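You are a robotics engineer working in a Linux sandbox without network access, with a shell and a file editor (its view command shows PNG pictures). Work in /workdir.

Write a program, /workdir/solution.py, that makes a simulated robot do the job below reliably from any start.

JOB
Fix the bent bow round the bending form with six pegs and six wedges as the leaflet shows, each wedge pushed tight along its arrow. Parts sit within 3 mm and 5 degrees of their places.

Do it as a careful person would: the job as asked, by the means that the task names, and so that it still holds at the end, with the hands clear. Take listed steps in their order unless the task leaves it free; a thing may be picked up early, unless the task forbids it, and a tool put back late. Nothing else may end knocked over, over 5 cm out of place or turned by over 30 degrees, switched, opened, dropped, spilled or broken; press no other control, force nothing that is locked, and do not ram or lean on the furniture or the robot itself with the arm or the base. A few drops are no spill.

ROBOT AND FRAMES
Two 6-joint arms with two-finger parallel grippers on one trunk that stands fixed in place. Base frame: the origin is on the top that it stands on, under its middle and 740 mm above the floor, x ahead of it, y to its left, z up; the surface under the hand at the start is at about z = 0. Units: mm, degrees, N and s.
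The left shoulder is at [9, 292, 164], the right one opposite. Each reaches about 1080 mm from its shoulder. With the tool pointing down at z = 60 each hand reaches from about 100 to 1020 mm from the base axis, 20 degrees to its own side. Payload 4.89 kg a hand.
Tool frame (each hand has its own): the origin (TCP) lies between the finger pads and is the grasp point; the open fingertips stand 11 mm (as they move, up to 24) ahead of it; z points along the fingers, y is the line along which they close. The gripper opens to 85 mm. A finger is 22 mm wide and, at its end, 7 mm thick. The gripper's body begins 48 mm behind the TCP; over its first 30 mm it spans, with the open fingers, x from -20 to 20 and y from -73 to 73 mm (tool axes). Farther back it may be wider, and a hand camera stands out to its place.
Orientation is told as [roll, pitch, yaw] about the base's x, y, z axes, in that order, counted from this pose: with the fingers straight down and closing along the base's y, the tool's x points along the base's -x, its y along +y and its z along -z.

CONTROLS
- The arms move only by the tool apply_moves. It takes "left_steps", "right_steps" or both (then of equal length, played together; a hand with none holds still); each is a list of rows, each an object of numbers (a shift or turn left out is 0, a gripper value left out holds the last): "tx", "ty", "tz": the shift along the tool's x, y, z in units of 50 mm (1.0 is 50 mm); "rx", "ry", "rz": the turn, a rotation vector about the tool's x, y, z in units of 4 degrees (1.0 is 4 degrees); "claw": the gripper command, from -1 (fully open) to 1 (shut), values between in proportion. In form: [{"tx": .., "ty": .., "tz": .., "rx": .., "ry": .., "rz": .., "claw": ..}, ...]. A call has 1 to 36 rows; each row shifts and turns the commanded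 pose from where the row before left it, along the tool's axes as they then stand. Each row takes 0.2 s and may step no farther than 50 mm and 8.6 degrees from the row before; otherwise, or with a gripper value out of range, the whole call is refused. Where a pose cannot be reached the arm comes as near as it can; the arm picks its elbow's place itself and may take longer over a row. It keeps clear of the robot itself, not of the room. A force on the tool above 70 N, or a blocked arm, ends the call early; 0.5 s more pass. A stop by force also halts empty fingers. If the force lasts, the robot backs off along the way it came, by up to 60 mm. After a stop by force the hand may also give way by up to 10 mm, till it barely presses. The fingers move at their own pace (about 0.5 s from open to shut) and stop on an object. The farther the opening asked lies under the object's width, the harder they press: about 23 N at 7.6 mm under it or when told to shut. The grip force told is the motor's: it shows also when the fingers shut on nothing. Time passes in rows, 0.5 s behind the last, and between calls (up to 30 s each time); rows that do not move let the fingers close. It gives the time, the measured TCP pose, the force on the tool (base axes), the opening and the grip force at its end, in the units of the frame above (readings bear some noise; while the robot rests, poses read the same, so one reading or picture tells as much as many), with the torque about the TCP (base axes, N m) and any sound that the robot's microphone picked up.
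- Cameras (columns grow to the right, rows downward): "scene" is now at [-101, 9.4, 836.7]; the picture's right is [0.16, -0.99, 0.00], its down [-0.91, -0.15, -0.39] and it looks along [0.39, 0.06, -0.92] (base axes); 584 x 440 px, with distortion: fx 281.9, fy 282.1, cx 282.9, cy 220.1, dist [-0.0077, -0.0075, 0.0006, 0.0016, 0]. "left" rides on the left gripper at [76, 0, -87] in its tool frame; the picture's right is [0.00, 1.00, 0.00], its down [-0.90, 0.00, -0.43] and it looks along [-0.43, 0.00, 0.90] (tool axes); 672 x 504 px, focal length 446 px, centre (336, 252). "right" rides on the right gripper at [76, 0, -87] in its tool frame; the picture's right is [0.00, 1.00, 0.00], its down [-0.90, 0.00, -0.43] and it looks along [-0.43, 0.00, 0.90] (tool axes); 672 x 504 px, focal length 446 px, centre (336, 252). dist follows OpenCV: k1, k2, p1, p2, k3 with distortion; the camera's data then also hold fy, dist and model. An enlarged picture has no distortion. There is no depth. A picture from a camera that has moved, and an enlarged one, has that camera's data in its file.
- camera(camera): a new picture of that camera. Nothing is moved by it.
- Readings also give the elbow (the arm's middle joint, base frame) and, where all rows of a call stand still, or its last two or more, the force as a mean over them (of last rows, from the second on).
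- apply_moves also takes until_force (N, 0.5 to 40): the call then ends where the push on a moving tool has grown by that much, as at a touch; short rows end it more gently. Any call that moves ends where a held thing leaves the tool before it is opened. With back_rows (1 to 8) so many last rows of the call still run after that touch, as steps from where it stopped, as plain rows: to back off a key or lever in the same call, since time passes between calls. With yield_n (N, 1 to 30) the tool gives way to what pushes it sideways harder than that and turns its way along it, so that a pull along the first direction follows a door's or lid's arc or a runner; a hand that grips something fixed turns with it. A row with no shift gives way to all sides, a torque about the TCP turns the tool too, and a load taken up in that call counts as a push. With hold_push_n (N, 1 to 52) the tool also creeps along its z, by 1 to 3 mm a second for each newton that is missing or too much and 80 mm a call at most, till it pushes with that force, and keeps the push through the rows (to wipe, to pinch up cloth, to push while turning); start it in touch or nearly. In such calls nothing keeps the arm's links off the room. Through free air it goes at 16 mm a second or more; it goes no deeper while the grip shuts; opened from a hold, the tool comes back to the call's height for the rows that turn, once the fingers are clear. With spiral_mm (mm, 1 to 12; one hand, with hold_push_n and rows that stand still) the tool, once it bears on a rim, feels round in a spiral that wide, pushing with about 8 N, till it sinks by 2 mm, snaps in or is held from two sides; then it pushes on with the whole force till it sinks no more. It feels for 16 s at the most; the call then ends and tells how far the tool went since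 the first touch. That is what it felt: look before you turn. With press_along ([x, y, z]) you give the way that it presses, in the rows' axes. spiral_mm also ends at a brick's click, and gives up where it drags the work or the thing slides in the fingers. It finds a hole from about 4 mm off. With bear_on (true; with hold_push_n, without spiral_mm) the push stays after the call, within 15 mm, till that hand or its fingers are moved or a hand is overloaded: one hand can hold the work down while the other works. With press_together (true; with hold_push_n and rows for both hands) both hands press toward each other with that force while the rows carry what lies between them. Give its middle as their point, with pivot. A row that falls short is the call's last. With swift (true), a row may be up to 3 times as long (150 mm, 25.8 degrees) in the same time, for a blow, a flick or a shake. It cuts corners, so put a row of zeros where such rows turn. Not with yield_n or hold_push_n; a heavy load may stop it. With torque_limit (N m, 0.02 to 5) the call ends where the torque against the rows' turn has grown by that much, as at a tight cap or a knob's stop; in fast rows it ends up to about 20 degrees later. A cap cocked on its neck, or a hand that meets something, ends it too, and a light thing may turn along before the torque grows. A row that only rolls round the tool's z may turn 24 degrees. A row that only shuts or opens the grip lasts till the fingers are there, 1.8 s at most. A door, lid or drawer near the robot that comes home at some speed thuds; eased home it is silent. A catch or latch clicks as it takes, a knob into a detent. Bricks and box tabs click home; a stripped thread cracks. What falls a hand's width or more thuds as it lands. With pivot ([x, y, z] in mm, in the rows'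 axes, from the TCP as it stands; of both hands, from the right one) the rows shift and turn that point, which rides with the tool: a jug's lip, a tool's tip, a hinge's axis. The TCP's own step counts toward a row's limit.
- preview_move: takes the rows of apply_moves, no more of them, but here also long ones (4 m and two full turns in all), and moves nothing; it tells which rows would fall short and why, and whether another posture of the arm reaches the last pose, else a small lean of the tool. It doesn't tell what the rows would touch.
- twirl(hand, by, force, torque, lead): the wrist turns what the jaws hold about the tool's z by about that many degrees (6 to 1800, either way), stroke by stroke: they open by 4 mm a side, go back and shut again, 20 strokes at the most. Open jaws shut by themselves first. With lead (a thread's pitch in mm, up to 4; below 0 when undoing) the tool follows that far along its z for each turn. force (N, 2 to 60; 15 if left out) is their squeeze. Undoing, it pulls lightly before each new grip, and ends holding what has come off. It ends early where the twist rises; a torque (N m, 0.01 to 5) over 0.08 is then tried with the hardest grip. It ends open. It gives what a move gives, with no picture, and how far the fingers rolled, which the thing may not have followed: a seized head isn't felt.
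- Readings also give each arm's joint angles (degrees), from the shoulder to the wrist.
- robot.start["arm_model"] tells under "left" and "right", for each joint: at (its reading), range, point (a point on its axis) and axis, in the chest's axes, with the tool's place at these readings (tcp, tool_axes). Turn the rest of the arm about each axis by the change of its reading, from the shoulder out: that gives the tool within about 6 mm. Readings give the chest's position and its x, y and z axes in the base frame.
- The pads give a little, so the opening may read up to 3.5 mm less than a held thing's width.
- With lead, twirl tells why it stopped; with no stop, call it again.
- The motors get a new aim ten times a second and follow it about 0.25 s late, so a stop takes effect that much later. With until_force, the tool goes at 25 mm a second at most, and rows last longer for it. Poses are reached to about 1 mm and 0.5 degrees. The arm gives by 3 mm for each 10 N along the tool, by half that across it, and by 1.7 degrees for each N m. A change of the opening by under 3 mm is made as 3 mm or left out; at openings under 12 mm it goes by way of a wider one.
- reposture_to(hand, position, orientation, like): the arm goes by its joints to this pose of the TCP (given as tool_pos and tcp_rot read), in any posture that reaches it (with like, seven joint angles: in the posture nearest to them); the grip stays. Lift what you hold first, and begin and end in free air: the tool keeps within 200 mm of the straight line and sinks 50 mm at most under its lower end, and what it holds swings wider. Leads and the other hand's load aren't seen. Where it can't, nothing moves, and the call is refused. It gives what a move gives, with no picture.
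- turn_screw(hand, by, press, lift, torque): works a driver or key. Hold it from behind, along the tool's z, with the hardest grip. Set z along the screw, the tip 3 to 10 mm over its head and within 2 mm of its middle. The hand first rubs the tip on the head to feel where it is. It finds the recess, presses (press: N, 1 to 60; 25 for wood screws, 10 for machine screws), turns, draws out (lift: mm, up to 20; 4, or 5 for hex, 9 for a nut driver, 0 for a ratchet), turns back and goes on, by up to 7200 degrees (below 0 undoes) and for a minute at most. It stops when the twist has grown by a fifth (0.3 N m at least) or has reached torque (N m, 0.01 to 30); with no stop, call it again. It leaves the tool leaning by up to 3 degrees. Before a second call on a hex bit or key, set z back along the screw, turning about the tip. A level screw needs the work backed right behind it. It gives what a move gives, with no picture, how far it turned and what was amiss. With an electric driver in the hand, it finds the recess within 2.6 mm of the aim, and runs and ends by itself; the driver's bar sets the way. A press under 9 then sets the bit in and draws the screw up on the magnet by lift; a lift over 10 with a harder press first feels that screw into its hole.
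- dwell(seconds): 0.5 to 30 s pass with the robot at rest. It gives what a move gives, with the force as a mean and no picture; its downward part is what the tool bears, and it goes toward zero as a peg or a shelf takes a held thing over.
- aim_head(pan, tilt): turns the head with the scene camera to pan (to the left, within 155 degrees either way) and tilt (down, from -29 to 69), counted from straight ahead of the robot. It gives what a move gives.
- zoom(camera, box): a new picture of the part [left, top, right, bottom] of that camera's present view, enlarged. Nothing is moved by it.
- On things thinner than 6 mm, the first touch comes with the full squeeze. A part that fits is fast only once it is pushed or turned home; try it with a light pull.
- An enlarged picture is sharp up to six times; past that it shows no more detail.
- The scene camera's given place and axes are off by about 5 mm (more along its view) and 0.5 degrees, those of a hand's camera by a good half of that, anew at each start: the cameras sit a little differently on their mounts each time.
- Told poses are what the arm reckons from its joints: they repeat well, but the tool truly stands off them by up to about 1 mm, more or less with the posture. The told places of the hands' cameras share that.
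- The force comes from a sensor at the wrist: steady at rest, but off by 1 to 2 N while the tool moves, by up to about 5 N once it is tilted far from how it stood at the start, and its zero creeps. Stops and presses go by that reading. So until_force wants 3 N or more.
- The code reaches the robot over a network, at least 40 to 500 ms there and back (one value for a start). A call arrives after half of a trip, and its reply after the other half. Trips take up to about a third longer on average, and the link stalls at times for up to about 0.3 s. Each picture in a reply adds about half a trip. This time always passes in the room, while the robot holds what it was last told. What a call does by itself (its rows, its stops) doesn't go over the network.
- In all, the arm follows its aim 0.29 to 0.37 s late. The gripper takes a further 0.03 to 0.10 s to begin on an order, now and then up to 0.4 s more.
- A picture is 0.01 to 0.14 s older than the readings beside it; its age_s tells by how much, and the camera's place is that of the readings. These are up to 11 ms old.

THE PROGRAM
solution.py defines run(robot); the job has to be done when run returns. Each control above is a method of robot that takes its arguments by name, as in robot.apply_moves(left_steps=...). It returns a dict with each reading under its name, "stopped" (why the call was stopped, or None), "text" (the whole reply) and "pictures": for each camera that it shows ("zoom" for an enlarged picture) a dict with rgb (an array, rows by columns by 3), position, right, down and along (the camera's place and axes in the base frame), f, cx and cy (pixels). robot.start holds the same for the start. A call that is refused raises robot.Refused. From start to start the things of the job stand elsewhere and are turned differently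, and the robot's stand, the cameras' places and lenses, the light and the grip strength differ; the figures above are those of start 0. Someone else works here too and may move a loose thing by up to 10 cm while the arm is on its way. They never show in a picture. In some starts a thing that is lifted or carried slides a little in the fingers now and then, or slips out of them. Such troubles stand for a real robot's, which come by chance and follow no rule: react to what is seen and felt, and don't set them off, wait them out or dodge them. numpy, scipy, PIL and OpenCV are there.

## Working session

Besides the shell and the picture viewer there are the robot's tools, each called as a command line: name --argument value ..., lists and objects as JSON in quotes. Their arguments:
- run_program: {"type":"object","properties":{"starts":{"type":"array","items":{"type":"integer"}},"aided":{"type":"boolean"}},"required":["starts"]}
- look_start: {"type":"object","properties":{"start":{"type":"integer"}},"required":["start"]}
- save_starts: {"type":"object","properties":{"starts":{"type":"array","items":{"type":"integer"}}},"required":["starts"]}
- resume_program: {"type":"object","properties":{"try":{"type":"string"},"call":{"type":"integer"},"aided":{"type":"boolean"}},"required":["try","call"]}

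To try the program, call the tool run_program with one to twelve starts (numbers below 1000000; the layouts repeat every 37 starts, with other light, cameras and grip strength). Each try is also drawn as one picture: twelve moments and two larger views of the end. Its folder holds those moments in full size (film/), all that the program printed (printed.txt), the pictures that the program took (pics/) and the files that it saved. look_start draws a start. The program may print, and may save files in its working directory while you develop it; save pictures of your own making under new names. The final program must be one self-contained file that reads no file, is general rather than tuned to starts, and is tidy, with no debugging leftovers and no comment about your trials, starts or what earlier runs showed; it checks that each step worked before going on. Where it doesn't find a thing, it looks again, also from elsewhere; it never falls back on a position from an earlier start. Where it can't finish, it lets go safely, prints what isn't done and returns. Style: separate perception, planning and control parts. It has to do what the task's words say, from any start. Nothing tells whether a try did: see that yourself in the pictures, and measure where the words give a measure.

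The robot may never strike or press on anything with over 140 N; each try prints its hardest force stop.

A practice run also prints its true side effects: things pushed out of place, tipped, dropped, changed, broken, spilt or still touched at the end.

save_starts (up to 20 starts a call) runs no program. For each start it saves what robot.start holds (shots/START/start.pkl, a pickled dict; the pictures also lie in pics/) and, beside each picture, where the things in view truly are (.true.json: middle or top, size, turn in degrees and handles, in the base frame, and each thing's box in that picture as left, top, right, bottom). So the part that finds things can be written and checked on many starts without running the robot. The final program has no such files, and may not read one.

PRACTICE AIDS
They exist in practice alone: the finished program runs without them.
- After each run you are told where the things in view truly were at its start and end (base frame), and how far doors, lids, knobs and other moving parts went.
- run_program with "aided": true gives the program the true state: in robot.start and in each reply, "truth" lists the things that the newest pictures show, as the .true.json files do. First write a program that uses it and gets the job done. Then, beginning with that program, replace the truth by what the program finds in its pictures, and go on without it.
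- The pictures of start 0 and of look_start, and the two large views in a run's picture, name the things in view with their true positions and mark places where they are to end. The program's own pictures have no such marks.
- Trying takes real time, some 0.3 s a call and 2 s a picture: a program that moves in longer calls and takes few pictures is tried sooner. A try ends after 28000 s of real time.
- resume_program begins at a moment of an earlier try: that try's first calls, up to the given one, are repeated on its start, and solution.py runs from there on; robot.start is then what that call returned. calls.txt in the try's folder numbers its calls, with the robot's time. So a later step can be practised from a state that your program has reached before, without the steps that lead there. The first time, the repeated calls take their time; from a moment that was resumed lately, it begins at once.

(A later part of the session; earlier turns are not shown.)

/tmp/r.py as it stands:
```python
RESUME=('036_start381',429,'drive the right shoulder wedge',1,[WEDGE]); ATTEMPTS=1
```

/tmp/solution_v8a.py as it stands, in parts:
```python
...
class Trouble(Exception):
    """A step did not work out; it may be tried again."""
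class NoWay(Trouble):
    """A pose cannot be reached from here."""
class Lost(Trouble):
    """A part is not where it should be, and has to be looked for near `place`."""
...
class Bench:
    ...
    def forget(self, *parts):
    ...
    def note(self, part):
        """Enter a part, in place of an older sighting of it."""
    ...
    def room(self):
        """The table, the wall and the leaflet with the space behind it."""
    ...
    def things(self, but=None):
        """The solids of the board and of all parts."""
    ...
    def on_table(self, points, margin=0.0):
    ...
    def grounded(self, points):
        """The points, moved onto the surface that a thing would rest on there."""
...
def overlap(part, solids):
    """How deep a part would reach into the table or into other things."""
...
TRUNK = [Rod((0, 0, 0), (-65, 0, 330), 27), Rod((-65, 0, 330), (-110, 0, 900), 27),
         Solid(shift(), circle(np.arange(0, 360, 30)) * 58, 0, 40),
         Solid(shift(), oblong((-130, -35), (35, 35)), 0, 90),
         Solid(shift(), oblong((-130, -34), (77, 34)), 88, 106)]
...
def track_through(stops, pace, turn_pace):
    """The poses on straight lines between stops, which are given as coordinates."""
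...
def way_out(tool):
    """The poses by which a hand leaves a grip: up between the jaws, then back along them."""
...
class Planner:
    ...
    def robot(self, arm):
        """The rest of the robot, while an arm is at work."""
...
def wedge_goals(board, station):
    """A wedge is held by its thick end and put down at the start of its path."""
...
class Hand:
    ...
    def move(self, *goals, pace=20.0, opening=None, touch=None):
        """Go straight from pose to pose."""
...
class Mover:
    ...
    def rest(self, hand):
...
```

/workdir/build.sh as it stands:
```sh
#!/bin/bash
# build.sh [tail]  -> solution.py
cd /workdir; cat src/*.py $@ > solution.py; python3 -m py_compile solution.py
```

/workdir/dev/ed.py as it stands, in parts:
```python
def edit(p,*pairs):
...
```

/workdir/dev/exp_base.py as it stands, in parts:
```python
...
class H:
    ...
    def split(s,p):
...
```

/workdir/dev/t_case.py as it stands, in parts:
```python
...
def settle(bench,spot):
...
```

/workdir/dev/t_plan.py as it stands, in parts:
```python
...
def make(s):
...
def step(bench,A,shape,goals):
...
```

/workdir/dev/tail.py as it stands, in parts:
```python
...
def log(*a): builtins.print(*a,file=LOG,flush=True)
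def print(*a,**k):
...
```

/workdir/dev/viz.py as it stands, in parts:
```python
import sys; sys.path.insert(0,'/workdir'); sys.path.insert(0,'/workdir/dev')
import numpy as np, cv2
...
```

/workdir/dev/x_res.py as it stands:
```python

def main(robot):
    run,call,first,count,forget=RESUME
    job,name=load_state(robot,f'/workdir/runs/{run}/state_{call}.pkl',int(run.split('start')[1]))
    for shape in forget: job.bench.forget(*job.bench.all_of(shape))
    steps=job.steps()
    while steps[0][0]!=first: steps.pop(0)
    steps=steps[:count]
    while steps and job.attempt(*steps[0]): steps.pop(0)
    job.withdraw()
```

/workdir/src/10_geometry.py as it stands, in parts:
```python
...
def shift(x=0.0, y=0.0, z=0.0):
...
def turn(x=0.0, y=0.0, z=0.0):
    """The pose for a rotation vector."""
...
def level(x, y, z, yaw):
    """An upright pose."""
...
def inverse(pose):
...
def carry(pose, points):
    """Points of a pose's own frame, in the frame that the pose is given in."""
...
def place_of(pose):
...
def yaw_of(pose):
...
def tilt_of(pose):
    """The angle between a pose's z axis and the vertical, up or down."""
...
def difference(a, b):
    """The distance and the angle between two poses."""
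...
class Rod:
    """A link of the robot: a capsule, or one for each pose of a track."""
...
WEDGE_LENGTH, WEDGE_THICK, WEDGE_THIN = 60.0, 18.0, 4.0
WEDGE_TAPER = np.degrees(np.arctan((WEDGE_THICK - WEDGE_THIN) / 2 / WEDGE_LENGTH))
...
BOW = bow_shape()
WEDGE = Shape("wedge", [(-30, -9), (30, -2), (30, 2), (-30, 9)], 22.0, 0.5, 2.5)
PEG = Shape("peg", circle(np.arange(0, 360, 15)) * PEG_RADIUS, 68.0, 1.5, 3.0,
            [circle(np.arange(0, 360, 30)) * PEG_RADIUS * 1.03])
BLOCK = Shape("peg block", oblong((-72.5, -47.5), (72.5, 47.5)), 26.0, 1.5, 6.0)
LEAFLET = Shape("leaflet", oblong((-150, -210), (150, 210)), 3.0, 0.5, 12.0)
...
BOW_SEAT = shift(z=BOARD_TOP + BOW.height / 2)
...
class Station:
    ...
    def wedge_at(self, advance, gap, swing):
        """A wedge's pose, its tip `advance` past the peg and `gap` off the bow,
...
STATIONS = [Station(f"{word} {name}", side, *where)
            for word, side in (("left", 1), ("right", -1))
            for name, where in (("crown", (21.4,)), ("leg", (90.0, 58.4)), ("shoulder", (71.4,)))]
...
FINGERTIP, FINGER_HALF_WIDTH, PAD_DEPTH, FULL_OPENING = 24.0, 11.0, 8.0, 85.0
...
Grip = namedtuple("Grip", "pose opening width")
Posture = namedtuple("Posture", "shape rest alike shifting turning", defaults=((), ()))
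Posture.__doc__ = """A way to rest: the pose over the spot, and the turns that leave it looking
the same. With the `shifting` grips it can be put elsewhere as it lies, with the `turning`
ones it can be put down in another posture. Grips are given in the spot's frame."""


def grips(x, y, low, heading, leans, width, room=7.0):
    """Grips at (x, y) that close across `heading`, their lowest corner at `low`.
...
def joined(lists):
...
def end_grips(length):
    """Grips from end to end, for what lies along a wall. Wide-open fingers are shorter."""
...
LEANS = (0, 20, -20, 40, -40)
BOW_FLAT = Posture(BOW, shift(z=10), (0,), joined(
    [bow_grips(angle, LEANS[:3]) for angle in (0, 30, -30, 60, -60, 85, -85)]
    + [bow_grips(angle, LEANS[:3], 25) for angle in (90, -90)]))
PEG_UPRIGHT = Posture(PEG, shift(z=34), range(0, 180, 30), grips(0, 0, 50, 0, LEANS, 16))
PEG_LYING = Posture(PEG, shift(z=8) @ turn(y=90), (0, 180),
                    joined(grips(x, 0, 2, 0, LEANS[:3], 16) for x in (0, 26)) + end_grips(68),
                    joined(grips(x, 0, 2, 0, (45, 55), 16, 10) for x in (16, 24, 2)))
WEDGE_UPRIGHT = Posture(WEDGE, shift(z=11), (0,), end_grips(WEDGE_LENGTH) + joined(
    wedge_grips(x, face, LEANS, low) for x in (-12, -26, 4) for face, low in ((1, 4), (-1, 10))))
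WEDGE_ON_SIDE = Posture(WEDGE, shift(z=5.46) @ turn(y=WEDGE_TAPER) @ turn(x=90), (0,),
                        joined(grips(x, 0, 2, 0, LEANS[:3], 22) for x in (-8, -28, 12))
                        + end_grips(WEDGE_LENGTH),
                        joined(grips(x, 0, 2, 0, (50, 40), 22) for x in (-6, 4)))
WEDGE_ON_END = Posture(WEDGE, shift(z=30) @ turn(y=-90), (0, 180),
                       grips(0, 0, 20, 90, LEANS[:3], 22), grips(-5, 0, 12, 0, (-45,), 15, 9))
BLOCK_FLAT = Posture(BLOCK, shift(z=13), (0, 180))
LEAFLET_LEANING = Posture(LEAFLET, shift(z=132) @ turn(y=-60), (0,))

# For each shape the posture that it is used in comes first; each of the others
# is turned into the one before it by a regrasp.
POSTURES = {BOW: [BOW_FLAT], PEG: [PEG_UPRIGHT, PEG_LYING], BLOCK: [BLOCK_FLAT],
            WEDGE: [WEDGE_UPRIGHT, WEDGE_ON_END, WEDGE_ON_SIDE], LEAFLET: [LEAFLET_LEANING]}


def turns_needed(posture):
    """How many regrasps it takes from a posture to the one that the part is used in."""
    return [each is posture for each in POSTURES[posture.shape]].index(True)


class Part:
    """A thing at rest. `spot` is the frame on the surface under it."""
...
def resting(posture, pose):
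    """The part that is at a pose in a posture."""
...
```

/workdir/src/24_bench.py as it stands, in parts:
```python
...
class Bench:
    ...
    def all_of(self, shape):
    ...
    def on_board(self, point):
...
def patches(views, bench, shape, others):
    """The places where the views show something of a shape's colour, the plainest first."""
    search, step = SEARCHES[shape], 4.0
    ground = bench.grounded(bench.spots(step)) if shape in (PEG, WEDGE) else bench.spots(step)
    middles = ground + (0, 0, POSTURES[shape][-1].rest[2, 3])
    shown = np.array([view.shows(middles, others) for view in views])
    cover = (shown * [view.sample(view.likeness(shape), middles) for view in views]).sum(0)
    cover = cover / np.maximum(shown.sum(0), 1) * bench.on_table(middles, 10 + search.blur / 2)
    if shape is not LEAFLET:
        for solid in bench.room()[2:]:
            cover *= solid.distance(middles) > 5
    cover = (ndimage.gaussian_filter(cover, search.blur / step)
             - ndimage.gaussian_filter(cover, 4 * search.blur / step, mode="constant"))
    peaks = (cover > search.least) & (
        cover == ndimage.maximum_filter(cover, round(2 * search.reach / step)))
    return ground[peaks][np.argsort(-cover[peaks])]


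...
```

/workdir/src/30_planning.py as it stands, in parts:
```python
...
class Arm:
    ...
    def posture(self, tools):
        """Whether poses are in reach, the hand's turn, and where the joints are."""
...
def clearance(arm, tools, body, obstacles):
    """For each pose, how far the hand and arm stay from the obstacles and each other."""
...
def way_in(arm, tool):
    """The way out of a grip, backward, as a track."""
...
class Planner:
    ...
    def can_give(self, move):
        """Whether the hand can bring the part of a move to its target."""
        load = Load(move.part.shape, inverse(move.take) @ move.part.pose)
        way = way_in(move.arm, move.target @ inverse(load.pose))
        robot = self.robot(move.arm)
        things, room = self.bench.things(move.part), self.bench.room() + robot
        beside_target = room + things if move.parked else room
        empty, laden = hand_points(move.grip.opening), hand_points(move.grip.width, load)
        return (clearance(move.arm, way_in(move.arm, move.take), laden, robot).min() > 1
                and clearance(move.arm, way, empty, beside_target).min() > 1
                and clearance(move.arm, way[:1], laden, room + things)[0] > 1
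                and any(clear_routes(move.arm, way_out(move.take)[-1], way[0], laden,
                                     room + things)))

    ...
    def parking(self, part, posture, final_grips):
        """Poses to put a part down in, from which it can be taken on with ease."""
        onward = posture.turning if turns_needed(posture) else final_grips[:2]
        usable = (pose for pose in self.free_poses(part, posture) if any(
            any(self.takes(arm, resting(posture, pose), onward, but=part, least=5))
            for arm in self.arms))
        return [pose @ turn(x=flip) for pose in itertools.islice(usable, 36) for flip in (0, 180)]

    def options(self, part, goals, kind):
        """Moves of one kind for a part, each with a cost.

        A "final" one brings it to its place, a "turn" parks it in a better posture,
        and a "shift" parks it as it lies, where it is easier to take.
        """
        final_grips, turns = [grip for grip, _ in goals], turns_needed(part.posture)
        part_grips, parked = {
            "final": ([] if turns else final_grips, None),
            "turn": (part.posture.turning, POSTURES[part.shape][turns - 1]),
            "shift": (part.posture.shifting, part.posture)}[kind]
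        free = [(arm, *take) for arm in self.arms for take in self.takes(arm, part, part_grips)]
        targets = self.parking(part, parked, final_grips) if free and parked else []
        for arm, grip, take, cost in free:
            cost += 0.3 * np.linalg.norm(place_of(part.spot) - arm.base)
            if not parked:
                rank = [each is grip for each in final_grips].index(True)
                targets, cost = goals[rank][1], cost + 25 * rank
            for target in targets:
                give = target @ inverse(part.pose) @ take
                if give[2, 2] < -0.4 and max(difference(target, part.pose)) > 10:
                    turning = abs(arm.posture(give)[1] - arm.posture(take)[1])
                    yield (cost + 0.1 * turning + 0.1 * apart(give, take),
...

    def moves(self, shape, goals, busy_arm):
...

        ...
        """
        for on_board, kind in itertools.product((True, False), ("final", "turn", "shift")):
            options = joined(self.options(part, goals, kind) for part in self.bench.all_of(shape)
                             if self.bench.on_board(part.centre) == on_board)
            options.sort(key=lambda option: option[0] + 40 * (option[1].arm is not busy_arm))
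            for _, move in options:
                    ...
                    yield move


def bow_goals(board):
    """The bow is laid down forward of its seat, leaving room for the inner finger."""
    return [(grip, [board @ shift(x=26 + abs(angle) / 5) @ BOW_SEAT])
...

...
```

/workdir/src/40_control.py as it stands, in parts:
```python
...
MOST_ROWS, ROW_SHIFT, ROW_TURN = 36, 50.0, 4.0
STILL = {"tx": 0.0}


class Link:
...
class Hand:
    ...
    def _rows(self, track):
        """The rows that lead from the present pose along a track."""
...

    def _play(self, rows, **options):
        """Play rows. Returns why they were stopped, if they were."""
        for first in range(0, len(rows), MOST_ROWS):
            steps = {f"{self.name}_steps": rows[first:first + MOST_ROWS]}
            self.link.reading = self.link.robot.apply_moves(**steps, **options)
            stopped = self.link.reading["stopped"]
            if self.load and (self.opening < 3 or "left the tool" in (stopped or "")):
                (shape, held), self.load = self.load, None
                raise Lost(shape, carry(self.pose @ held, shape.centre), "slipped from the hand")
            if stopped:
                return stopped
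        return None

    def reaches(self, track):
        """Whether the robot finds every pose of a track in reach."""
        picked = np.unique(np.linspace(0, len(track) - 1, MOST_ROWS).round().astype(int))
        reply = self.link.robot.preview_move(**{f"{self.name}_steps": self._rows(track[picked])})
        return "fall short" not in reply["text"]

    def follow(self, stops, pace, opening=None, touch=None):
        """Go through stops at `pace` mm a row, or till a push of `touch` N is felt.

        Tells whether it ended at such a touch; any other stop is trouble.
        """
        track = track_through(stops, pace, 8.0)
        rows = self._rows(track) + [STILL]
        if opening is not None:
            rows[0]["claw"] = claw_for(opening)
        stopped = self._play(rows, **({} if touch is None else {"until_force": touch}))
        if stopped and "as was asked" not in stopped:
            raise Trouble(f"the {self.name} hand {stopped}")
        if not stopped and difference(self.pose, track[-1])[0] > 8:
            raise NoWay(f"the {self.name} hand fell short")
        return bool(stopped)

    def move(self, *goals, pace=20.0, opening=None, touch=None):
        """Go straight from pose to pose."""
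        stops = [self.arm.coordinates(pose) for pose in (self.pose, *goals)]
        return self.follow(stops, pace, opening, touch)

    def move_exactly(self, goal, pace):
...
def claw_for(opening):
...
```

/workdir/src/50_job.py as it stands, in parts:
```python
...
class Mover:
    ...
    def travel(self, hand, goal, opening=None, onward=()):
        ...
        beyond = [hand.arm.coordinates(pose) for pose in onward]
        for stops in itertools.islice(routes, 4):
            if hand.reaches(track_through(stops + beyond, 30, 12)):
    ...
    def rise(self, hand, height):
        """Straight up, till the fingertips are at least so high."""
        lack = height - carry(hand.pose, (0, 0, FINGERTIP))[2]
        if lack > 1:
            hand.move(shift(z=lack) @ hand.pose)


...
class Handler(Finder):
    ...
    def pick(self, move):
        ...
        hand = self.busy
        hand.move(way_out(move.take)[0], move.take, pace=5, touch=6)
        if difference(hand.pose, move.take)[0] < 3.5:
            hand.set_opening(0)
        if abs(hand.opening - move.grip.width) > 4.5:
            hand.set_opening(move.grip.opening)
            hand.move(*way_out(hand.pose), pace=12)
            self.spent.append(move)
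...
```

View /tmp/m.png

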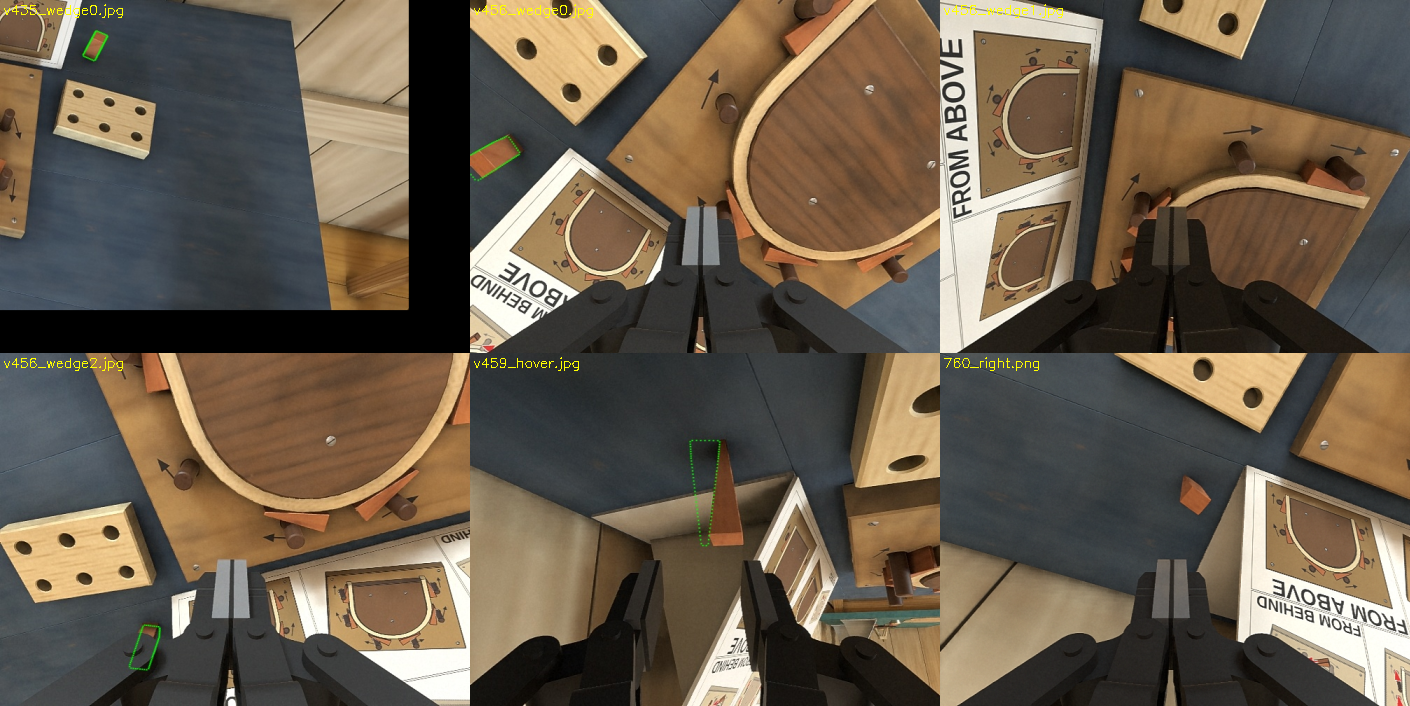

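```bash
cd /workdir && python3 - <<'E'
import sys; sys.path.insert(0,'/workdir/dev')
from ed import edit
edit('src/10_geometry.py',
('''Posture = namedtuple("Posture", "shape rest alike shifting turning", defaults=((), ()))
Posture.__doc__ = """A way to rest: the pose over the spot, and the turns that leave it looking
the same. With the `shifting` grips it can be put elsewhere as it lies, with the `turning`
ones it can be put down in another posture. Grips are given in the spot's frame."""
''','''Posture = namedtuple("Posture", "shape rest alike shifting turning", defaults=((), ()))
Posture.__doc__ = """A way to rest: the pose over the spot, and the turns that leave it looking
the same. With the `shifting` grips it can be put elsewhere as it lies. `turning` has pairs of
another posture and the grips that lead to it; the posture that the part is used in has none.
Grips are given in the spot's frame."""
'''),
('''                    joined(grips(x, 0, 2, 0, (45, 55), 16, 10) for x in (16, 24, 2)))
''','''                    [(PEG_UPRIGHT,
                      joined(grips(x, 0, 2, 0, (45, 55), 16, 10) for x in (16, 24, 2)))])
'''),
('''WEDGE_ON_SIDE = Posture(WEDGE, shift(z=5.46) @ turn(y=WEDGE_TAPER) @ turn(x=90), (0,),
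                        joined(grips(x, 0, 2, 0, LEANS[:3], 22) for x in (-8, -28, 12))
                        + end_grips(WEDGE_LENGTH),
                        joined(grips(x, 0, 2, 0, (50, 40), 22) for x in (-6, 4)))
WEDGE_ON_END = Posture(WEDGE, shift(z=30) @ turn(y=-90), (0, 180),
                       grips(0, 0, 20, 90, LEANS[:3], 22), grips(-5, 0, 12, 0, (-45,), 15, 9))
''','''WEDGE_ON_END = Posture(WEDGE, shift(z=30) @ turn(y=-90), (0, 180),
                       grips(0, 0, 20, 90, LEANS[:3], 22),
                       [(WEDGE_UPRIGHT, grips(-5, 0, 12, 0, (-45,), 15, 9))])
WEDGE_ON_SIDE = Posture(WEDGE, shift(z=5.46) @ turn(y=WEDGE_TAPER) @ turn(x=90), (0,),
                        joined(grips(x, 0, 2, 0, LEANS[:3], 22) for x in (-8, -28, 12))
                        + end_grips(WEDGE_LENGTH),
                        [(WEDGE_ON_END, joined(grips(x, 0, 2, 0, (50, 40), 22) for x in (-6, 4)))])
WEDGE_ON_TIP = Posture(WEDGE, shift(z=30) @ turn(y=90), (0, 180), grips(0, 0, 30, 90, [0], 22),
                       [(WEDGE_UPRIGHT, grips(3, 0, 34, 0, (45, 35), 17)),
                        (WEDGE_ON_SIDE, grips(0, 0, 28, 90, (45, 35), 22))])
'''),
('''# For each shape the posture that it is used in comes first; each of the others
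# is turned into the one before it by a regrasp.
POSTURES = {BOW: [BOW_FLAT], PEG: [PEG_UPRIGHT, PEG_LYING], BLOCK: [BLOCK_FLAT],
            WEDGE: [WEDGE_UPRIGHT, WEDGE_ON_END, WEDGE_ON_SIDE], LEAFLET: [LEAFLET_LEANING]}


def turns_needed(posture):
    """How many regrasps it takes from a posture to the one that the part is used in."""
    return [each is posture for each in POSTURES[posture.shape]].index(True)
''','''POSTURES = {BOW: [BOW_FLAT], PEG: [PEG_UPRIGHT, PEG_LYING], BLOCK: [BLOCK_FLAT],
            WEDGE: [WEDGE_UPRIGHT, WEDGE_ON_SIDE, WEDGE_ON_END, WEDGE_ON_TIP],
            LEAFLET: [LEAFLET_LEANING]}
'''))
edit('src/24_bench.py',
('''    middles = ground + (0, 0, POSTURES[shape][-1].rest[2, 3])
''','''    middles = ground + (0, 0, min(posture.rest[2, 3] for posture in POSTURES[shape]))
'''))
edit('src/30_planning.py',
('''        onward = posture.turning if turns_needed(posture) else final_grips[:2]
''','''        onward = joined(each for _, each in posture.turning) or final_grips[:2]
'''),
('''    def options(self, part, goals, kind):
        """Moves of one kind for a part, each with a cost.

        A "final" one brings it to its place, a "turn" parks it in a better posture,
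        and a "shift" parks it as it lies, where it is easier to take.
        """
        final_grips, turns = [grip for grip, _ in goals], turns_needed(part.posture)
        part_grips, parked = {
            "final": ([] if turns else final_grips, None),
            "turn": (part.posture.turning, POSTURES[part.shape][turns - 1]),
            "shift": (part.posture.shifting, part.posture)}[kind]
        free =''','''    def options(self, part, goals, parked, part_grips):
        """Moves by some grips, each with a cost; `parked` is the posture to park in, if any."""
        final_grips = [grip for grip, _ in goals]
        free ='''),
('''        for on_board, kind in itertools.product((True, False), ("final", "turn", "shift")):
            options = joined(self.options(part, goals, kind) for part in self.bench.all_of(shape)
                             if self.bench.on_board(part.centre) == on_board)
''','''        for on_board, rank in itertools.product((True, False), range(4)):
            options = joined(self.options(part, goals, *way) for part in self.bench.all_of(shape)
                             if self.bench.on_board(part.centre) == on_board
                             for way in ways_on(part.posture, goals)[rank:rank + 1])
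'''),
('''def bow_goals(board):
''','''def ways_on(posture, goals):
    """How a part can get on from a posture, the best way first: straight to its place,
    parked in a better posture, or parked as it lies where it is easier to take."""
    straight = [] if posture.turning else [grip for grip, _ in goals]
    return [(None, straight), *posture.turning, (posture, posture.shifting)]


def bow_goals(board):
'''),
('''        return (clearance(move.arm, way_in(move.arm, move.take), laden, robot).min() > 1
''','''        lifting = clearance(move.arm, way_in(move.arm, move.take), laden, robot)
        return (lifting.min() > min(1, lifting[-1] - 1)
'''))
E
sed -n '/def options/,/^def ways_on/p' src/30_planning.py
```

```text
    def options(self, part, goals, parked, part_grips):
        """Moves by some grips, each with a cost; `parked` is the posture to park in, if any."""
        final_grips = [grip for grip, _ in goals]
        free = [(arm, *take) for arm in self.arms for take in self.takes(arm, part, part_grips)]
        targets = self.parking(part, parked, final_grips) if free and parked else []
        for arm, grip, take, cost in free:
            cost += 0.3 * np.linalg.norm(place_of(part.spot) - arm.base)
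            if not parked:
                rank = [each is grip for each in final_grips].index(True)
                targets, cost = goals[rank][1], cost + 25 * rank
            for target in targets:
                give = target @ inverse(part.pose) @ take
                if give[2, 2] < -0.4 and max(difference(target, part.pose)) > 10:
                    turning = abs(arm.posture(give)[1] - arm.posture(take)[1])
                    yield (cost + 0.1 * turning + 0.1 * apart(give, take),
                           Move(arm, part, grip, take, target, bool(parked)))

    def moves(self, shape, goals, busy_arm):
        """The moves that bring a part of this shape on toward its place, the best first.

        `goals` are pairs of a grip and the poses that it can bring the part to. What
        lies on the board comes first, then what needs no regrasp.
        """
        for on_board, rank in itertools.product((True, False), range(4)):
            options = joined(self.options(part, goals, *way) for part in self.bench.all_of(shape)
                             if self.bench.on_board(part.centre) == on_board
                             for way in ways_on(part.posture, goals)[rank:rank + 1])
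            options.sort(key=lambda option: option[0] + 40 * (option[1].arm is not busy_arm))
            for _, move in options:
                if not self.is_spent(move) and self.can_give(move):
                    yield move


def ways_on(posture, goals):
```

```bash
cd /workdir && python3 - <<'E'
import sys; sys.path.insert(0,'/workdir/dev')
from ed import edit
edit('src/10_geometry.py',
('''                       [(WEDGE_UPRIGHT, grips(3, 0, 34, 0, (45, 35), 17)),
                        (WEDGE_ON_SIDE, grips(0, 0, 28, 90, (45, 35), 22))])
''','''                       [(WEDGE_UPRIGHT, grips(5.5, 0, 33, 0, (45, 35, 55), 17)),
                        (WEDGE_ON_SIDE, grips(0, 9.5, 30, 90, (40, 30), 22))])
'''))
s=open('/workdir/src/40_control.py').read()
a=s.index('    def _play('); b=s.index('    def move(self')
s=s[:a]+'''    def _play(self, rows, **options):
        """Play rows. Returns why they were stopped, if they were."""
        self.link.reading = self.link.robot.apply_moves(**{f"{self.name}_steps": rows}, **options)
        stopped = self.link.reading["stopped"]
        if self.load and (self.opening < 3 or "left the tool" in (stopped or "")):
            (shape, held), self.load = self.load, None
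            raise Lost(shape, carry(self.pose @ held, shape.centre), "slipped from the hand")
        return stopped

    def _trace(self, track, opening=None, **options):
        """Go along a track. Returns why it ended early, if it did."""
        for first in range(0, len(track), MOST_ROWS - 1):
            piece = track[first:first + MOST_ROWS - 1]
            rows = self._rows(piece) + [STILL]
            if opening is not None and first == 0:
                rows[0]["claw"] = claw_for(opening)
            stopped = self._play(rows, **options)
            if stopped or difference(self.pose, piece[-1])[0] > 8:
                return stopped or FELL_SHORT
        return None

    def reaches(self, track):
        """Whether the robot finds every pose of a track in reach."""
        picked = np.unique(np.linspace(0, len(track) - 1, MOST_ROWS).round().astype(int))
        reply = self.link.robot.preview_move(**{f"{self.name}_steps": self._rows(track[picked])})
        return "fall short" not in reply["text"]

    def follow(self, stops, pace, opening=None, touch=None):
        """Go through stops at `pace` mm a row, or till a push of `touch` N is felt.

        Tells whether it ended at such a touch; any other stop is trouble. An arm
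        that falls short goes back the way that it came.
        """
        origin, track = self.pose, track_through(stops, pace, 8.0)
        stopped = self._trace(track, opening, **({} if touch is None else {"until_force": touch}))
        if stopped == FELL_SHORT:
            come = np.argmin([sum(difference(self.pose, pose)) for pose in track])
            self._trace(np.concatenate([[origin], track[:come]])[::-1])
            raise NoWay(f"the {self.name} hand {stopped}")
        if stopped and "as was asked" not in stopped:
            raise Trouble(f"the {self.name} hand {stopped}")
        return bool(stopped)

'''+s[b:]
s=s.replace('''STILL = {"tx": 0.0}
''','''STILL = {"tx": 0.0}
FELL_SHORT = "fell short"
''')
open('/workdir/src/40_control.py','w').write(s)
edit('src/50_job.py',
('''        for stops in itertools.islice(routes, 4):''','''        for stops in itertools.islice(routes, 4 if onward else 12):'''),
('''        """Straight up, till the fingertips are at least so high."""
        lack = height - carry(hand.pose, (0, 0, FINGERTIP))[2]
        if lack > 1:
            hand.move(shift(z=lack) @ hand.pose)
''','''        """Straight up, or else back along the fingers, till their tips are so high."""
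        tool = hand.pose
        lack = height - carry(tool, (0, 0, FINGERTIP))[2]
        if lack > 1:
            for goal in (shift(z=lack) @ tool, tool @ shift(z=lack / tool[2, 2])):
                with contextlib.suppress(NoWay):
                    hand.move(goal)
                    return
'''),
('''        hand.move(way_out(move.take)[0], move.take, pace=5, touch=6)
        if difference''','''        try:
            hand.move(way_out(move.take)[0], move.take, pace=5, touch=6)
        except NoWay:
            self.spent.append(move)
            return False
        if difference'''))
E
./build.sh; grep -n "turns_needed\|\.turning" dev/*.py | cut -c1-120
cat > dev/t_drop.py <<'E'
from t_plan import *
from t_case import settle
import multiprocessing,viz
def pn(p): return [k for k,v in vars(viz).items() if v is p][0]
def fixed(A): return TRUNK+[Rod(a.base*(1,1,0),a.base,62) for a in A]
def build(seed):
    rng=np.random.default_rng(seed); bench,A,v=make(int(rng.integers(37))); k=0
    if seed%3==0:
        old=bench.all_of(BOW)[0]; goals=bow_goals(bench.board); bench.forget(old)
        while True:
            s=rng.choice([0,rng.random()]); a=old.spot; b=bench.board@shift(x=30)
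            p=place_of(a)*(1-s)+place_of(b)*s+np.r_[rng.normal(0,35,2),0]; yaw=yaw_of(a)*(1-s)+rng.normal(0,15)
            part=Part(BOW_FLAT,settle(bench,level(p[0],p[1],0,yaw)))
            if overlap(part,fixed(A)+bench.room()[1:])<0.5 and bench.on_table(p,15): break
    else:
        bench.forget(*bench.all_of(BOW),*bench.all_of(PEG)); bench.fitted['bow']=resting(BOW_FLAT,bench.board@BOW_SEAT)
        k=int(rng.integers(6)); W=bench.all_of(WEDGE); old=W[rng.integers(len(W))]; bench.forget(*W)
        for st in STATIONS: bench.fitted[st,PEG]=resting(PEG_UPRIGHT,bench.board@st.peg)
        for st in STATIONS[:k]: bench.fitted[st,WEDGE]=resting(WEDGE_UPRIGHT,bench.board@st.wedge_at(*st.drawn))
        posture=[WEDGE_UPRIGHT,WEDGE_ON_SIDE,WEDGE_ON_END,WEDGE_ON_TIP][rng.choice(4,p=[.3,.5,.08,.12])]
        while True:
            s=rng.choice([0,0,rng.random()]); p=place_of(old.spot)*(1-s)+carry(bench.board,STATIONS[k].hole)*s+np.r_[rng.normal(0,35,2),0]
            g=bench.grounded(p); part=Part(posture,level(*g,rng.uniform(0,360)))
            if bench.on_table(p,15) and overlap(part,bench.things()+bench.room()[1:]+fixed(A))<0.3 and (bench.grounded(carry(part.spot,[(15,0,0),(-15,0,0)]))[:,2]==g[2]).all(): break
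        goals=wedge_goals(bench.board,STATIONS[k])
    bench.note(part)
    return bench,A,part,goals,k
def one(seed):
    t=time.time(); bench,A,part,goals,k=build(seed); o,m=step(bench,A,part.shape,goals)
    return f"{seed} {pn(part.posture)} k{k} {part.spot[:3,3].round()} rel {carry(inverse(bench.board),part.centre)[:2].round()} yaw {yaw_of(part.spot):.0f} tilt {tilt_of(part.spot):.0f} {o.split('[')[0]} {time.time()-t:.0f}s", m is None,time.time()-t
if __name__=='__main__':
    cv2.setNumThreads(1); seeds=range(int(sys.argv[1])) if len(sys.argv)==2 else list(map(int,sys.argv[1:])); bad=0
    with multiprocessing.Pool(2) as P:
        for l,f,t in P.imap(one,seeds):
            bad+=f
            if f or t>40 or len(sys.argv)>2: print(l,flush=True)
    print('bad',bad,'of',len(seeds))
E
export OMP_NUM_THREADS=1 OPENBLAS_NUM_THREADS=1; time python3 dev/t_case.py | tail -4; time timeout 540 python3 dev/t_drop.py 180
```

```text
dev/t_case.py:14:        ops=list(P.options(part,goals,kind)); g={'final':[g for g,_ in goals],'turn':part.posture.turni
Rr45>R
70 WEDGE_ON_SIDE k2 [  46. -265.    0.] rel [-294. -326.] yaw 124 tilt 0 xxxxxxLr0>Rr40>Rr45>R 56s
bad 0 of 180Traceback (most recent call last):
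  File "/workdir/dev/t_case.py", line 20, in <module>
    fitall(bench,5); bench.note(Part(WEDGE_ON_END,level(582,-211,0,yaw))); why(bench,A,WEDGE,goals)
                                                                           ~~~^^^^^^^^^^^^^^^^^^^^^
  File "/workdir/dev/t_case.py", line 14, in why
    ops=list(P.options(part,goals,kind)); g={'final':[g for g,_ in goals],'turn':part.posture.turning,'shift':part.posture.shifting}[kind]
             ~~~~~~~~~^^^^^^^^^^^^^^^^^
TypeError: Planner.options() missing 1 required positional argument: 'part_grips'

real	0m1.662s
user	0m1.290s
sys	0m0.145s

real	2m11.226s
user	4m11.640s
sys	0m1.618s
```

```bash
cd /workdir; mkdir -p /tmp/off && cp solution.py /tmp/off/solution.py && echo "RESUME=('036_start381',429,'drive the right shoulder wedge',2,[WEDGE]); ATTEMPTS=2" > /tmp/r.py; ./build.sh dev/tail.py dev/x_res.py /tmp/r.py
```

```text
(no output)
```

resume_program --try "033_start381" --call 690 --aided true

```text
start 381: the program ran to its end; ended at 1479 s after 83 calls; force stops 0; side effects: none; picture: runs/038_start381/film.png
truly, at the start (base frame, mm): bent oak bow middle [406.0, 432.0, 10.0], turned 148.0 degrees; walnut peg middle [436.0, -186.0, 40.0], turned -96.0 degrees; cherry wedge middle [235.0, -317.0, 11.0], turned 74.0 degrees; walnut peg middle [430.0, -235.0, 40.0], turned -96.0 degrees; cherry wedge middle [290.0, -174.0, 11.0], turned -170.0 degrees; walnut peg middle [425.0, -285.0, 40.0], turned -96.0 degrees; cherry wedge middle [521.0, -370.0, 11.0], turned -10.0 degrees; walnut peg middle [486.0, -191.0, 40.0], turned -96.0 degrees; cherry wedge middle [286.0, -236.0, 11.0], turned 57.0 degrees; walnut peg middle [480.0, -241.0, 40.0], turned -96.0 degrees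; cherry wedge middle [583.0, -262.0, 11.0], turned 59.0 degrees; walnut peg middle [474.0, -291.0, 40.0], turned -96.0 degrees; cherry wedge middle [176.0, -173.0, 11.0], turned -158.0 degrees; leaflet middle [641.0, 45.0, 133.0], turned -90.0 degrees; peg block middle [455.0, -238.0, 13.0], turned -96.0 degrees
truly, at the end (base frame, mm): bent oak bow middle [361.0, 45.0, 40.0], turned -90.0 degrees; walnut peg middle [476.0, -4.0, 39.0], turned -85.0 degrees; cherry wedge middle [464.0, 3.0, 41.0], turned -117.0 degrees; walnut peg middle [394.0, 171.0, 39.0], turned -91.0 degrees; cherry wedge middle [391.0, 158.0, 41.0], turned 168.0 degrees; walnut peg middle [476.0, 94.0, 39.0], turned -93.0 degrees; cherry wedge middle [295.0, -74.0, 41.0], turned 173.0 degrees; walnut peg middle [394.0, -81.0, 39.0], turned -88.0 degrees; cherry wedge middle [464.0, 88.0, 41.0], turned 118.0 degrees; walnut peg middle [294.0, -88.0, 39.0], turned -73.0 degrees; cherry wedge middle [391.0, -68.0, 41.0], turned -168.0 degrees; walnut peg middle [294.0, 178.0, 39.0], turned -98.0 degrees; cherry wedge middle [296.0, 165.0, 41.0], turned -173.0 degrees
done: drive the right shoulder wedge
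done: check all wedges
```

```bash
cd /workdir && grep -v "identify\|preview\| zoom\|camera\|refit peg\|arrow" runs/038_start381/log.txt | cut -c1-190 | sed -n 3,36p
```

```text
  find wedge []
  find wedge []
  find wedge []
  find wedge [('WEDGE_ON_SIDE', '(611.3,-220.3,0.0) yaw -18.0 tilt 0.0', [([582.0, -211.0, 30.0], -107.0, 90)])]
  find wedge [('WEDGE_ON_SIDE', '(611.2,-220.3,0.0) yaw -18.2 tilt 0.0', [([582.0, -211.0, 30.0], -107.0, 90)])]
  find wedge []
 439 t1354.9 r _trace<follow<travel rows 36 [535.2, -248.6, 237.6] [0.3, 0.1, 20.0] F [0.1, 0.8, -0.7] T [-0.11, 0.01, -0.01] w 0.0 
 440 t1356.4 r _trace<follow<travel rows 3 [566.6, -236.6, 235.4] [-0.3, -0.5, 20.0] F [0.2, 1.4, -0.3] T [-0.18, 0.02, 0.0] w 0.0 
 443 t1359.8 r _trace<follow<travel rows 9 [602.8, -266.9, 234.3] [0.4, 0.1, 79.7] F [-0.1, 1.9, -0.3] T [-0.24, 0.0, 0.0] w 0.0 
 446 t1364.8 r _trace<follow<travel rows 17 [575.7, -190.0, 234.9] [-0.1, -0.1, -40.3] F [1.0, 1.6, -0.8] T [-0.2, 0.13, 0.0] w 0.0 
  find wedge [('WEDGE_ON_TIP', '(582.0,-210.8,0.0) yaw 73.4 tilt 0.0', [([582.0, -211.0, 30.0], -107.0, 90)])]
 449 t1372.0 r _trace<follow<travel rows 20 [569.0, -254.1, 133.1] [-0.3, -35.4, 73.5] F [-0.8, 2.8, 0.4] T [-0.41, -0.08, -0.12] w 31.0 
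  MOVE WEDGE_ON_TIP (582.0,-210.8,0.0) yaw 73.4 tilt 0.0 take (577.9,-224.9,59.0) yaw 73.4 tilt 35.0 target (352.2,45.4,65.0) yaw -120.0 tilt 0.0 parked True w 17
   refit wedge (582.1,-210.4,0.0) yaw 73.2 tilt 0.0 0.89 [([582.0, -211.0, 30.0], -107.0, 90)]
 451 t1377.4 r _trace<follow<move rows 18 [577.8, -224.8, 59.7] [0.3, -35.1, 73.2] F [-1.3, 3.0, -0.2] T [-0.38, -0.16, -0.16] w 31.0 
 452 t1378.9 r set_opening<pick<fetch rows 2 [577.8, -224.8, 59.7] [0.3, -35.1, 73.2] F [-1.5, 3.0, 0.3] T [-0.38, -0.21, -0.19] w 18.0 
 453 t1381.5 r _trace<follow<move rows 9 [569.3, -254.8, 134.2] [0.3, -35.1, 73.2] F [-0.9, 2.6, -0.7] T [-0.31, -0.12, -0.14] w 18.0 
 455 t1385.7 r _trace<follow<travel rows 15 [390.3, 110.0, 141.4] [0.6, 55.0, 60.2] F [1.2, -2.0, 1.8] T [0.47, -0.01, -0.14] w 18.0 
  load wedge moved [0.2  0.04 0.11] [-0.01  0.01  1.38] 0.81 (375.1,84.2,126.6) yaw -120.8 tilt 1.0 [([375.0, 84.0, 127.0], -121.0, 180)]
 457 t1388.6 r _trace<follow<move rows 6 [367.0, 70.3, 106.0] [2.6, 54.9, 62.8] F [1.6, -1.6, 2.8] T [0.53, -0.05, -0.15] w 18.0 
 458 t1391.2 r _trace<follow<move rows 10 [367.5, 71.0, 79.9] [1.9, 54.6, 62.2] F [1.6, -1.3, 4.0] T [0.51, -0.07, -0.14] w 18.0 STOP stopped in row 9 (right hand): the force on the tool cha
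 459 t1392.7 r set_opening<release<park rows 2 [367.5, 71.0, 79.8] [1.9, 54.6, 62.2] F [1.3, -1.7, 3.0] T [0.54, -0.08, -0.13] w 31.0 
 460 t1395.4 r _trace<follow<move rows 9 [390.3, 110.1, 141.9] [1.9, 54.6, 62.2] F [0.0, -1.6, 1.7] T [0.41, -0.12, -0.03] w 31.0 
 462 t1398.4 r _trace<follow<travel rows 9 [367.1, 70.1, 170.2] [-0.1, 0.3, 66.4] F [1.0, 1.0, -0.8] T [-0.13, 0.15, -0.01] w 31.0 
  MOVE WEDGE_UPRIGHT (352.2,45.4,54.0) yaw -120.0 tilt 0.0 take (366.8,70.4,85.0) yaw 66.6 tilt 0.0 target (417.8,-70.0,41.0) yaw 173.9 tilt 0.0 parked False w 18
   refit wedge (352.9,45.6,54.0) yaw -120.2 tilt 0.0 0.9 [([352.0, 46.0, 65.0], -120.0, 180)]
 464 t1403.9 r _trace<follow<move rows 19 [367.3, 71.7, 85.0] [0.2, 0.0, 66.4] F [1.1, 0.6, -0.8] T [-0.06, 0.14, 0.03] w 31.0 
 465 t1405.6 r set_opening<pick<fetch rows 2 [367.2, 71.6, 84.9] [0.2, 0.0, 66.4] F [1.1, 0.7, -0.8] T [-0.09, 0.14, 0.02] w 18.4 
 466 t1408.2 r _trace<follow<move rows 9 [367.7, 71.1, 169.8] [0.2, 0.0, 66.4] F [0.5, 0.8, -0.7] T [-0.11, 0.06, -0.01] w 18.4 
 468 t1411.4 r _trace<follow<travel rows 10 [448.2, -72.5, 120.3] [0.2, 0.0, 0.5] F [0.4, 1.6, -0.2] T [-0.23, 0.04, 0.01] w 18.4 
  load wedge moved [-0.18  0.32 -0.07] [-0.03 -0.    0.14] 0.75 (418.8,-69.7,100.5) yaw 173.8 tilt 0.0 [([418.0, -70.0, 101.0], 174.0, 180)]
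 470 t1414.0 r _trace<follow<move rows 4 [447.0, -71.7, 86.7] [0.2, 0.0, 0.6] F [0.8, 0.9, 0.3] T [-0.1, 0.1, 0.02] w 18.4 
 471 t1416.5 r _trace<follow<move rows 9 [447.5, -72.3, 60.6] [0.2, 0.0, 0.6] F [1.0, 1.2, 0.6] T [-0.15, 0.1, 0.0] w 18.4 STOP stopped in row 9 (right hand): the force on the tool changed b
 472 t1418.0 r set_opening<release<place_wedge rows 2 [447.4, -72.3, 60.5] [0.2, 0.0, 0.6] F [0.9, 0.8, -0.1] T [-0.11, 0.12, 0.01] w 23.0 
```

```bash
cd /workdir && ls runs/036_start386 | grep state | sort -t_ -k2 -n | head -2; tail -1 runs/033_start386/calls.txt; S=$(ls runs/036_start386 | grep state | sort -t_ -k2 -n | head -1 | tr -dc 0-9); echo "RESUME=('036_start386',$S,'lay the bow',1,[BOW]); ATTEMPTS=2" > /tmp/r.py; ./build.sh dev/tail.py dev/x_res.py /tmp/r.py
```

```text
state_64.pkl
state_132.pkl
305 779.7 s apply_moves
```

resume_program --try "033_start386" --call 305 --aided true

```text
start 386: the program ran to its end; ended at 962 s after 78 calls; force stops 0; side effects: none; picture: runs/039_start386/film.png
truly, at the start (base frame, mm): bent oak bow middle [260.0, 467.0, 10.0], turned -178.0 degrees; walnut peg middle [383.0, -156.0, 40.0], turned -101.0 degrees; cherry wedge middle [214.0, -113.0, 11.0], turned -10.0 degrees; walnut peg middle [374.0, -205.0, 40.0], turned -101.0 degrees; walnut peg middle [364.0, -254.0, 40.0], turned -101.0 degrees; cherry wedge middle [286.0, -171.0, 11.0], turned -3.0 degrees; walnut peg middle [432.0, -166.0, 40.0], turned -101.0 degrees; cherry wedge middle [495.0, -246.0, 11.0], turned -111.0 degrees; walnut peg middle [423.0, -215.0, 40.0], turned -101.0 degrees; cherry wedge middle [516.0, -366.0, 11.0], turned -139.0 degrees; walnut peg middle [413.0, -264.0, 40.0], turned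 -101.0 degrees; cherry wedge middle [150.0, -163.0, 11.0], turned 180.0 degrees; leaflet middle [626.0, 101.0, 133.0], turned -90.0 degrees; peg block middle [398.0, -210.0, 13.0], turned -101.0 degrees
truly, at the end (base frame, mm): bent oak bow middle [361.0, 95.0, 40.0], turned -90.0 degrees; walnut peg middle [383.0, -156.0, 40.0], turned -101.0 degrees; cherry wedge middle [214.0, -113.0, 11.0], turned -10.0 degrees; walnut peg middle [374.0, -205.0, 40.0], turned -101.0 degrees; cherry wedge middle [131.0, -276.0, 11.0], turned 124.0 degrees; walnut peg middle [364.0, -254.0, 40.0], turned -101.0 degrees; cherry wedge middle [286.0, -171.0, 11.0], turned -3.0 degrees; walnut peg middle [432.0, -166.0, 40.0], turned -101.0 degrees; cherry wedge middle [495.0, -246.0, 11.0], turned -111.0 degrees; walnut peg middle [423.0, -215.0, 40.0], turned -101.0 degrees; cherry wedge middle [516.0, -366.0, 11.0], turned -139.0 degrees; walnut peg middle [413.0, -264.0, 40.0], turned -101.0 degrees; cherry wedge middle [150.0, -163.0, 11.0], turned 180.0 degrees
done: lay the bow
```

```bash
cd /workdir && grep -v "identify\|preview\| zoom\|camera\|refit peg\|arrow\|follow<travel" runs/039_start386/log.txt | cut -c1-200 | sed -n 2,40p; grep -c preview runs/039_start386/log.txt
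```

```text
  find peg block [('BLOCK_FLAT', '(398.7,-210.9,0.0) yaw 79.1 tilt 0.0', [])]
  find bow []
  find bow []
  find bow [('BOW_FLAT', '(229.3,320.8,19.5) yaw -0.4 tilt 7.6', [([238.0, 323.0, 29.0], -91.0, 7)])]
  find bow [('BOW_FLAT', '(229.1,321.0,19.4) yaw -0.4 tilt 7.6', [([238.0, 323.0, 29.0], -91.0, 7)])]
  MOVE BOW_FLAT (229.1,321.0,19.4) yaw -0.4 tilt 7.6 take (323.3,372.4,48.9) yaw -60.6 tilt 12.4 target (232.3,404.5,10.0) yaw 0.0 tilt 0.0 parked True w 14
   refit bow (229.2,321.2,19.4) yaw -0.4 tilt 7.6 0.98 [([238.0, 323.0, 29.0], -91.0, 7)]
 97 t858.1 l _trace<follow<move rows 19 [323.4, 372.2, 48.6] [-0.2, 12.2, -60.8] F [0.1, 0.0, -0.2] T [0.02, 0.0, 0.06] w 31.9 
 98 t859.4 l set_opening<pick<fetch rows 2 [323.4, 372.2, 48.4] [-0.1, 12.1, -60.8] F [0.5, 0.2, 0.5] T [-0.04, -0.06, 0.11] w 14.8 
 99 t862.0 l _trace<follow<move rows 9 [329.6, 361.9, 133.0] [0.4, 11.9, -60.9] F [0.6, 0.6, -2.0] T [0.01, -0.35, -0.01] w 16.3 
 102 t865.8 l _trace<follow<move rows 6 [327.9, 453.0, 54.5] [-0.4, 19.7, -60.7] F [-0.7, 0.5, -1.8] T [0.06, -0.03, 0.08] w 14.8 
 103 t867.7 l _trace<follow<move rows 9 [328.2, 453.3, 37.4] [-0.1, 19.7, -60.5] F [0.8, -0.1, 0.7] T [0.1, 0.16, 0.11] w 14.8 STOP stopped in row 7 (left hand): the force on the tool changed by as mu
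 104 t869.1 l set_opening<release<park rows 2 [328.2, 453.3, 37.3] [-0.1, 19.7, -60.0] F [0.1, 0.1, 0.1] T [-0.01, 0.01, 0.07] w 31.9 
 105 t871.6 l _trace<follow<move rows 9 [336.8, 437.7, 119.1] [0.1, 19.6, -60.0] F [0.0, 0.6, -0.2] T [-0.08, 0.01, 0.06] w 31.9 
  find bow [('BOW_FLAT', '(233.8,403.0,0.0) yaw 1.5 tilt 0.0', [([243.0, 404.0, 10.0], -88.0, 0)])]
  MOVE BOW_FLAT (233.8,403.0,0.0) yaw 1.5 tilt 0.0 take (328.0,352.0,27.0) yaw -118.5 tilt 0.0 target (384.1,94.4,40.0) yaw -0.0 tilt 0.0 parked False w 14
   refit bow (233.9,402.9,0.0) yaw 1.6 tilt 0.0 0.96 [([243.0, 404.0, 10.0], -88.0, 0)]
 118 t899.8 l _trace<follow<move rows 18 [327.8, 352.1, 26.4] [0.0, 0.2, -118.8] F [-0.5, -0.6, 0.3] T [0.1, -0.08, 0.06] w 31.9 
 119 t901.1 l set_opening<pick<fetch rows 2 [327.8, 352.1, 26.4] [0.1, 0.2, -118.8] F [-0.3, -0.3, 0.3] T [0.02, -0.12, 0.08] w 14.8 
 120 t903.7 l _trace<follow<move rows 9 [327.6, 351.7, 111.9] [0.6, 0.6, -118.6] F [2.3, 0.0, -2.9] T [0.09, -0.45, 0.13] w 15.2 
  load bow moved [-0.36  0.27  1.15] [-0.84  2.81  0.2 ] 0.93 (383.4,93.2,92.3) yaw 0.0 tilt 2.5 [([394.0, 94.0, 93.0], -90.0, 3)]
 127 t921.4 l _trace<follow<move rows 4 [477.1, 41.5, 83.6] [-0.8, -2.6, -120.2] F [-0.2, -0.1, -1.6] T [-0.04, -0.11, 0.05] w 15.2 
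 128 t924.0 l _trace<follow<move rows 10 [476.8, 41.9, 56.5] [-0.8, -2.6, -120.2] F [-1.0, -0.3, 0.5] T [0.0, -0.17, 0.06] w 14.8 STOP stopped in row 10 (left hand): the force on the tool changed by a
  load bow moved [ 0.03  0.2  -0.21] [ 0.17 -0.04 -0.08] 0.93 (383.5,93.6,39.6) yaw 0.1 tilt 0.2 [([394.0, 95.0, 40.0], -90.0, 0)]
 130 t927.4 l set_opening<release<lay_bow rows 2 [476.9, 41.9, 56.4] [-0.8, -2.6, -120.2] F [-0.7, -0.2, 0.6] T [0.04, -0.08, 0.07] w 24.3 
 131 t929.0 l _trace<follow<move rows 4 [477.0, 42.0, 114.7] [-0.8, -2.6, -120.2] F [-0.4, -0.5, -0.2] T [0.08, -0.05, 0.03] w 24.3 
 132 t931.0 l _trace<follow<move rows 6 [511.5, 94.1, 113.6] [-0.2, -0.1, -90.0] F [-0.8, -0.6, 0.2] T [0.09, -0.14, 0.04] w 0.0 
 133 t933.9 l _trace<follow<move rows 11 [511.3, 93.9, 67.1] [0.3, 0.0, -90.1] F [0.1, -0.5, 0.4] T [0.09, 0.01, 0.06] w 0.0 
 134 t937.9 l _trace<follow<move rows 16 [471.3, 94.5, 68.6] [0.6, 0.0, -90.0] F [11.5, 1.3, -2.6] T [0.07, -0.33, 0.04] w 0.0 
 135 t939.8 l _trace<follow<move rows 6 [485.7, 94.2, 133.8] [-0.8, 0.1, -90.1] F [-0.2, -0.5, -0.5] T [0.08, -0.03, 0.05] w 0.0 
  bow (0.1,-0.2,40.0) yaw -0.2 tilt 0.0 0.95
##### done: lay the bow | call 136 real 429
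0
```

```bash
cd /workdir && cat > dev/x_quiet.py <<'E'
_p0=print
def print(*a):
    if str(a[0]).startswith(('done','NOT')): log('#####',*a,'| call',DEV['calls'])
    else: _p0(*a)
E
./build.sh dev/tail.py dev/x_quiet.py
```

```text
(no output)
```

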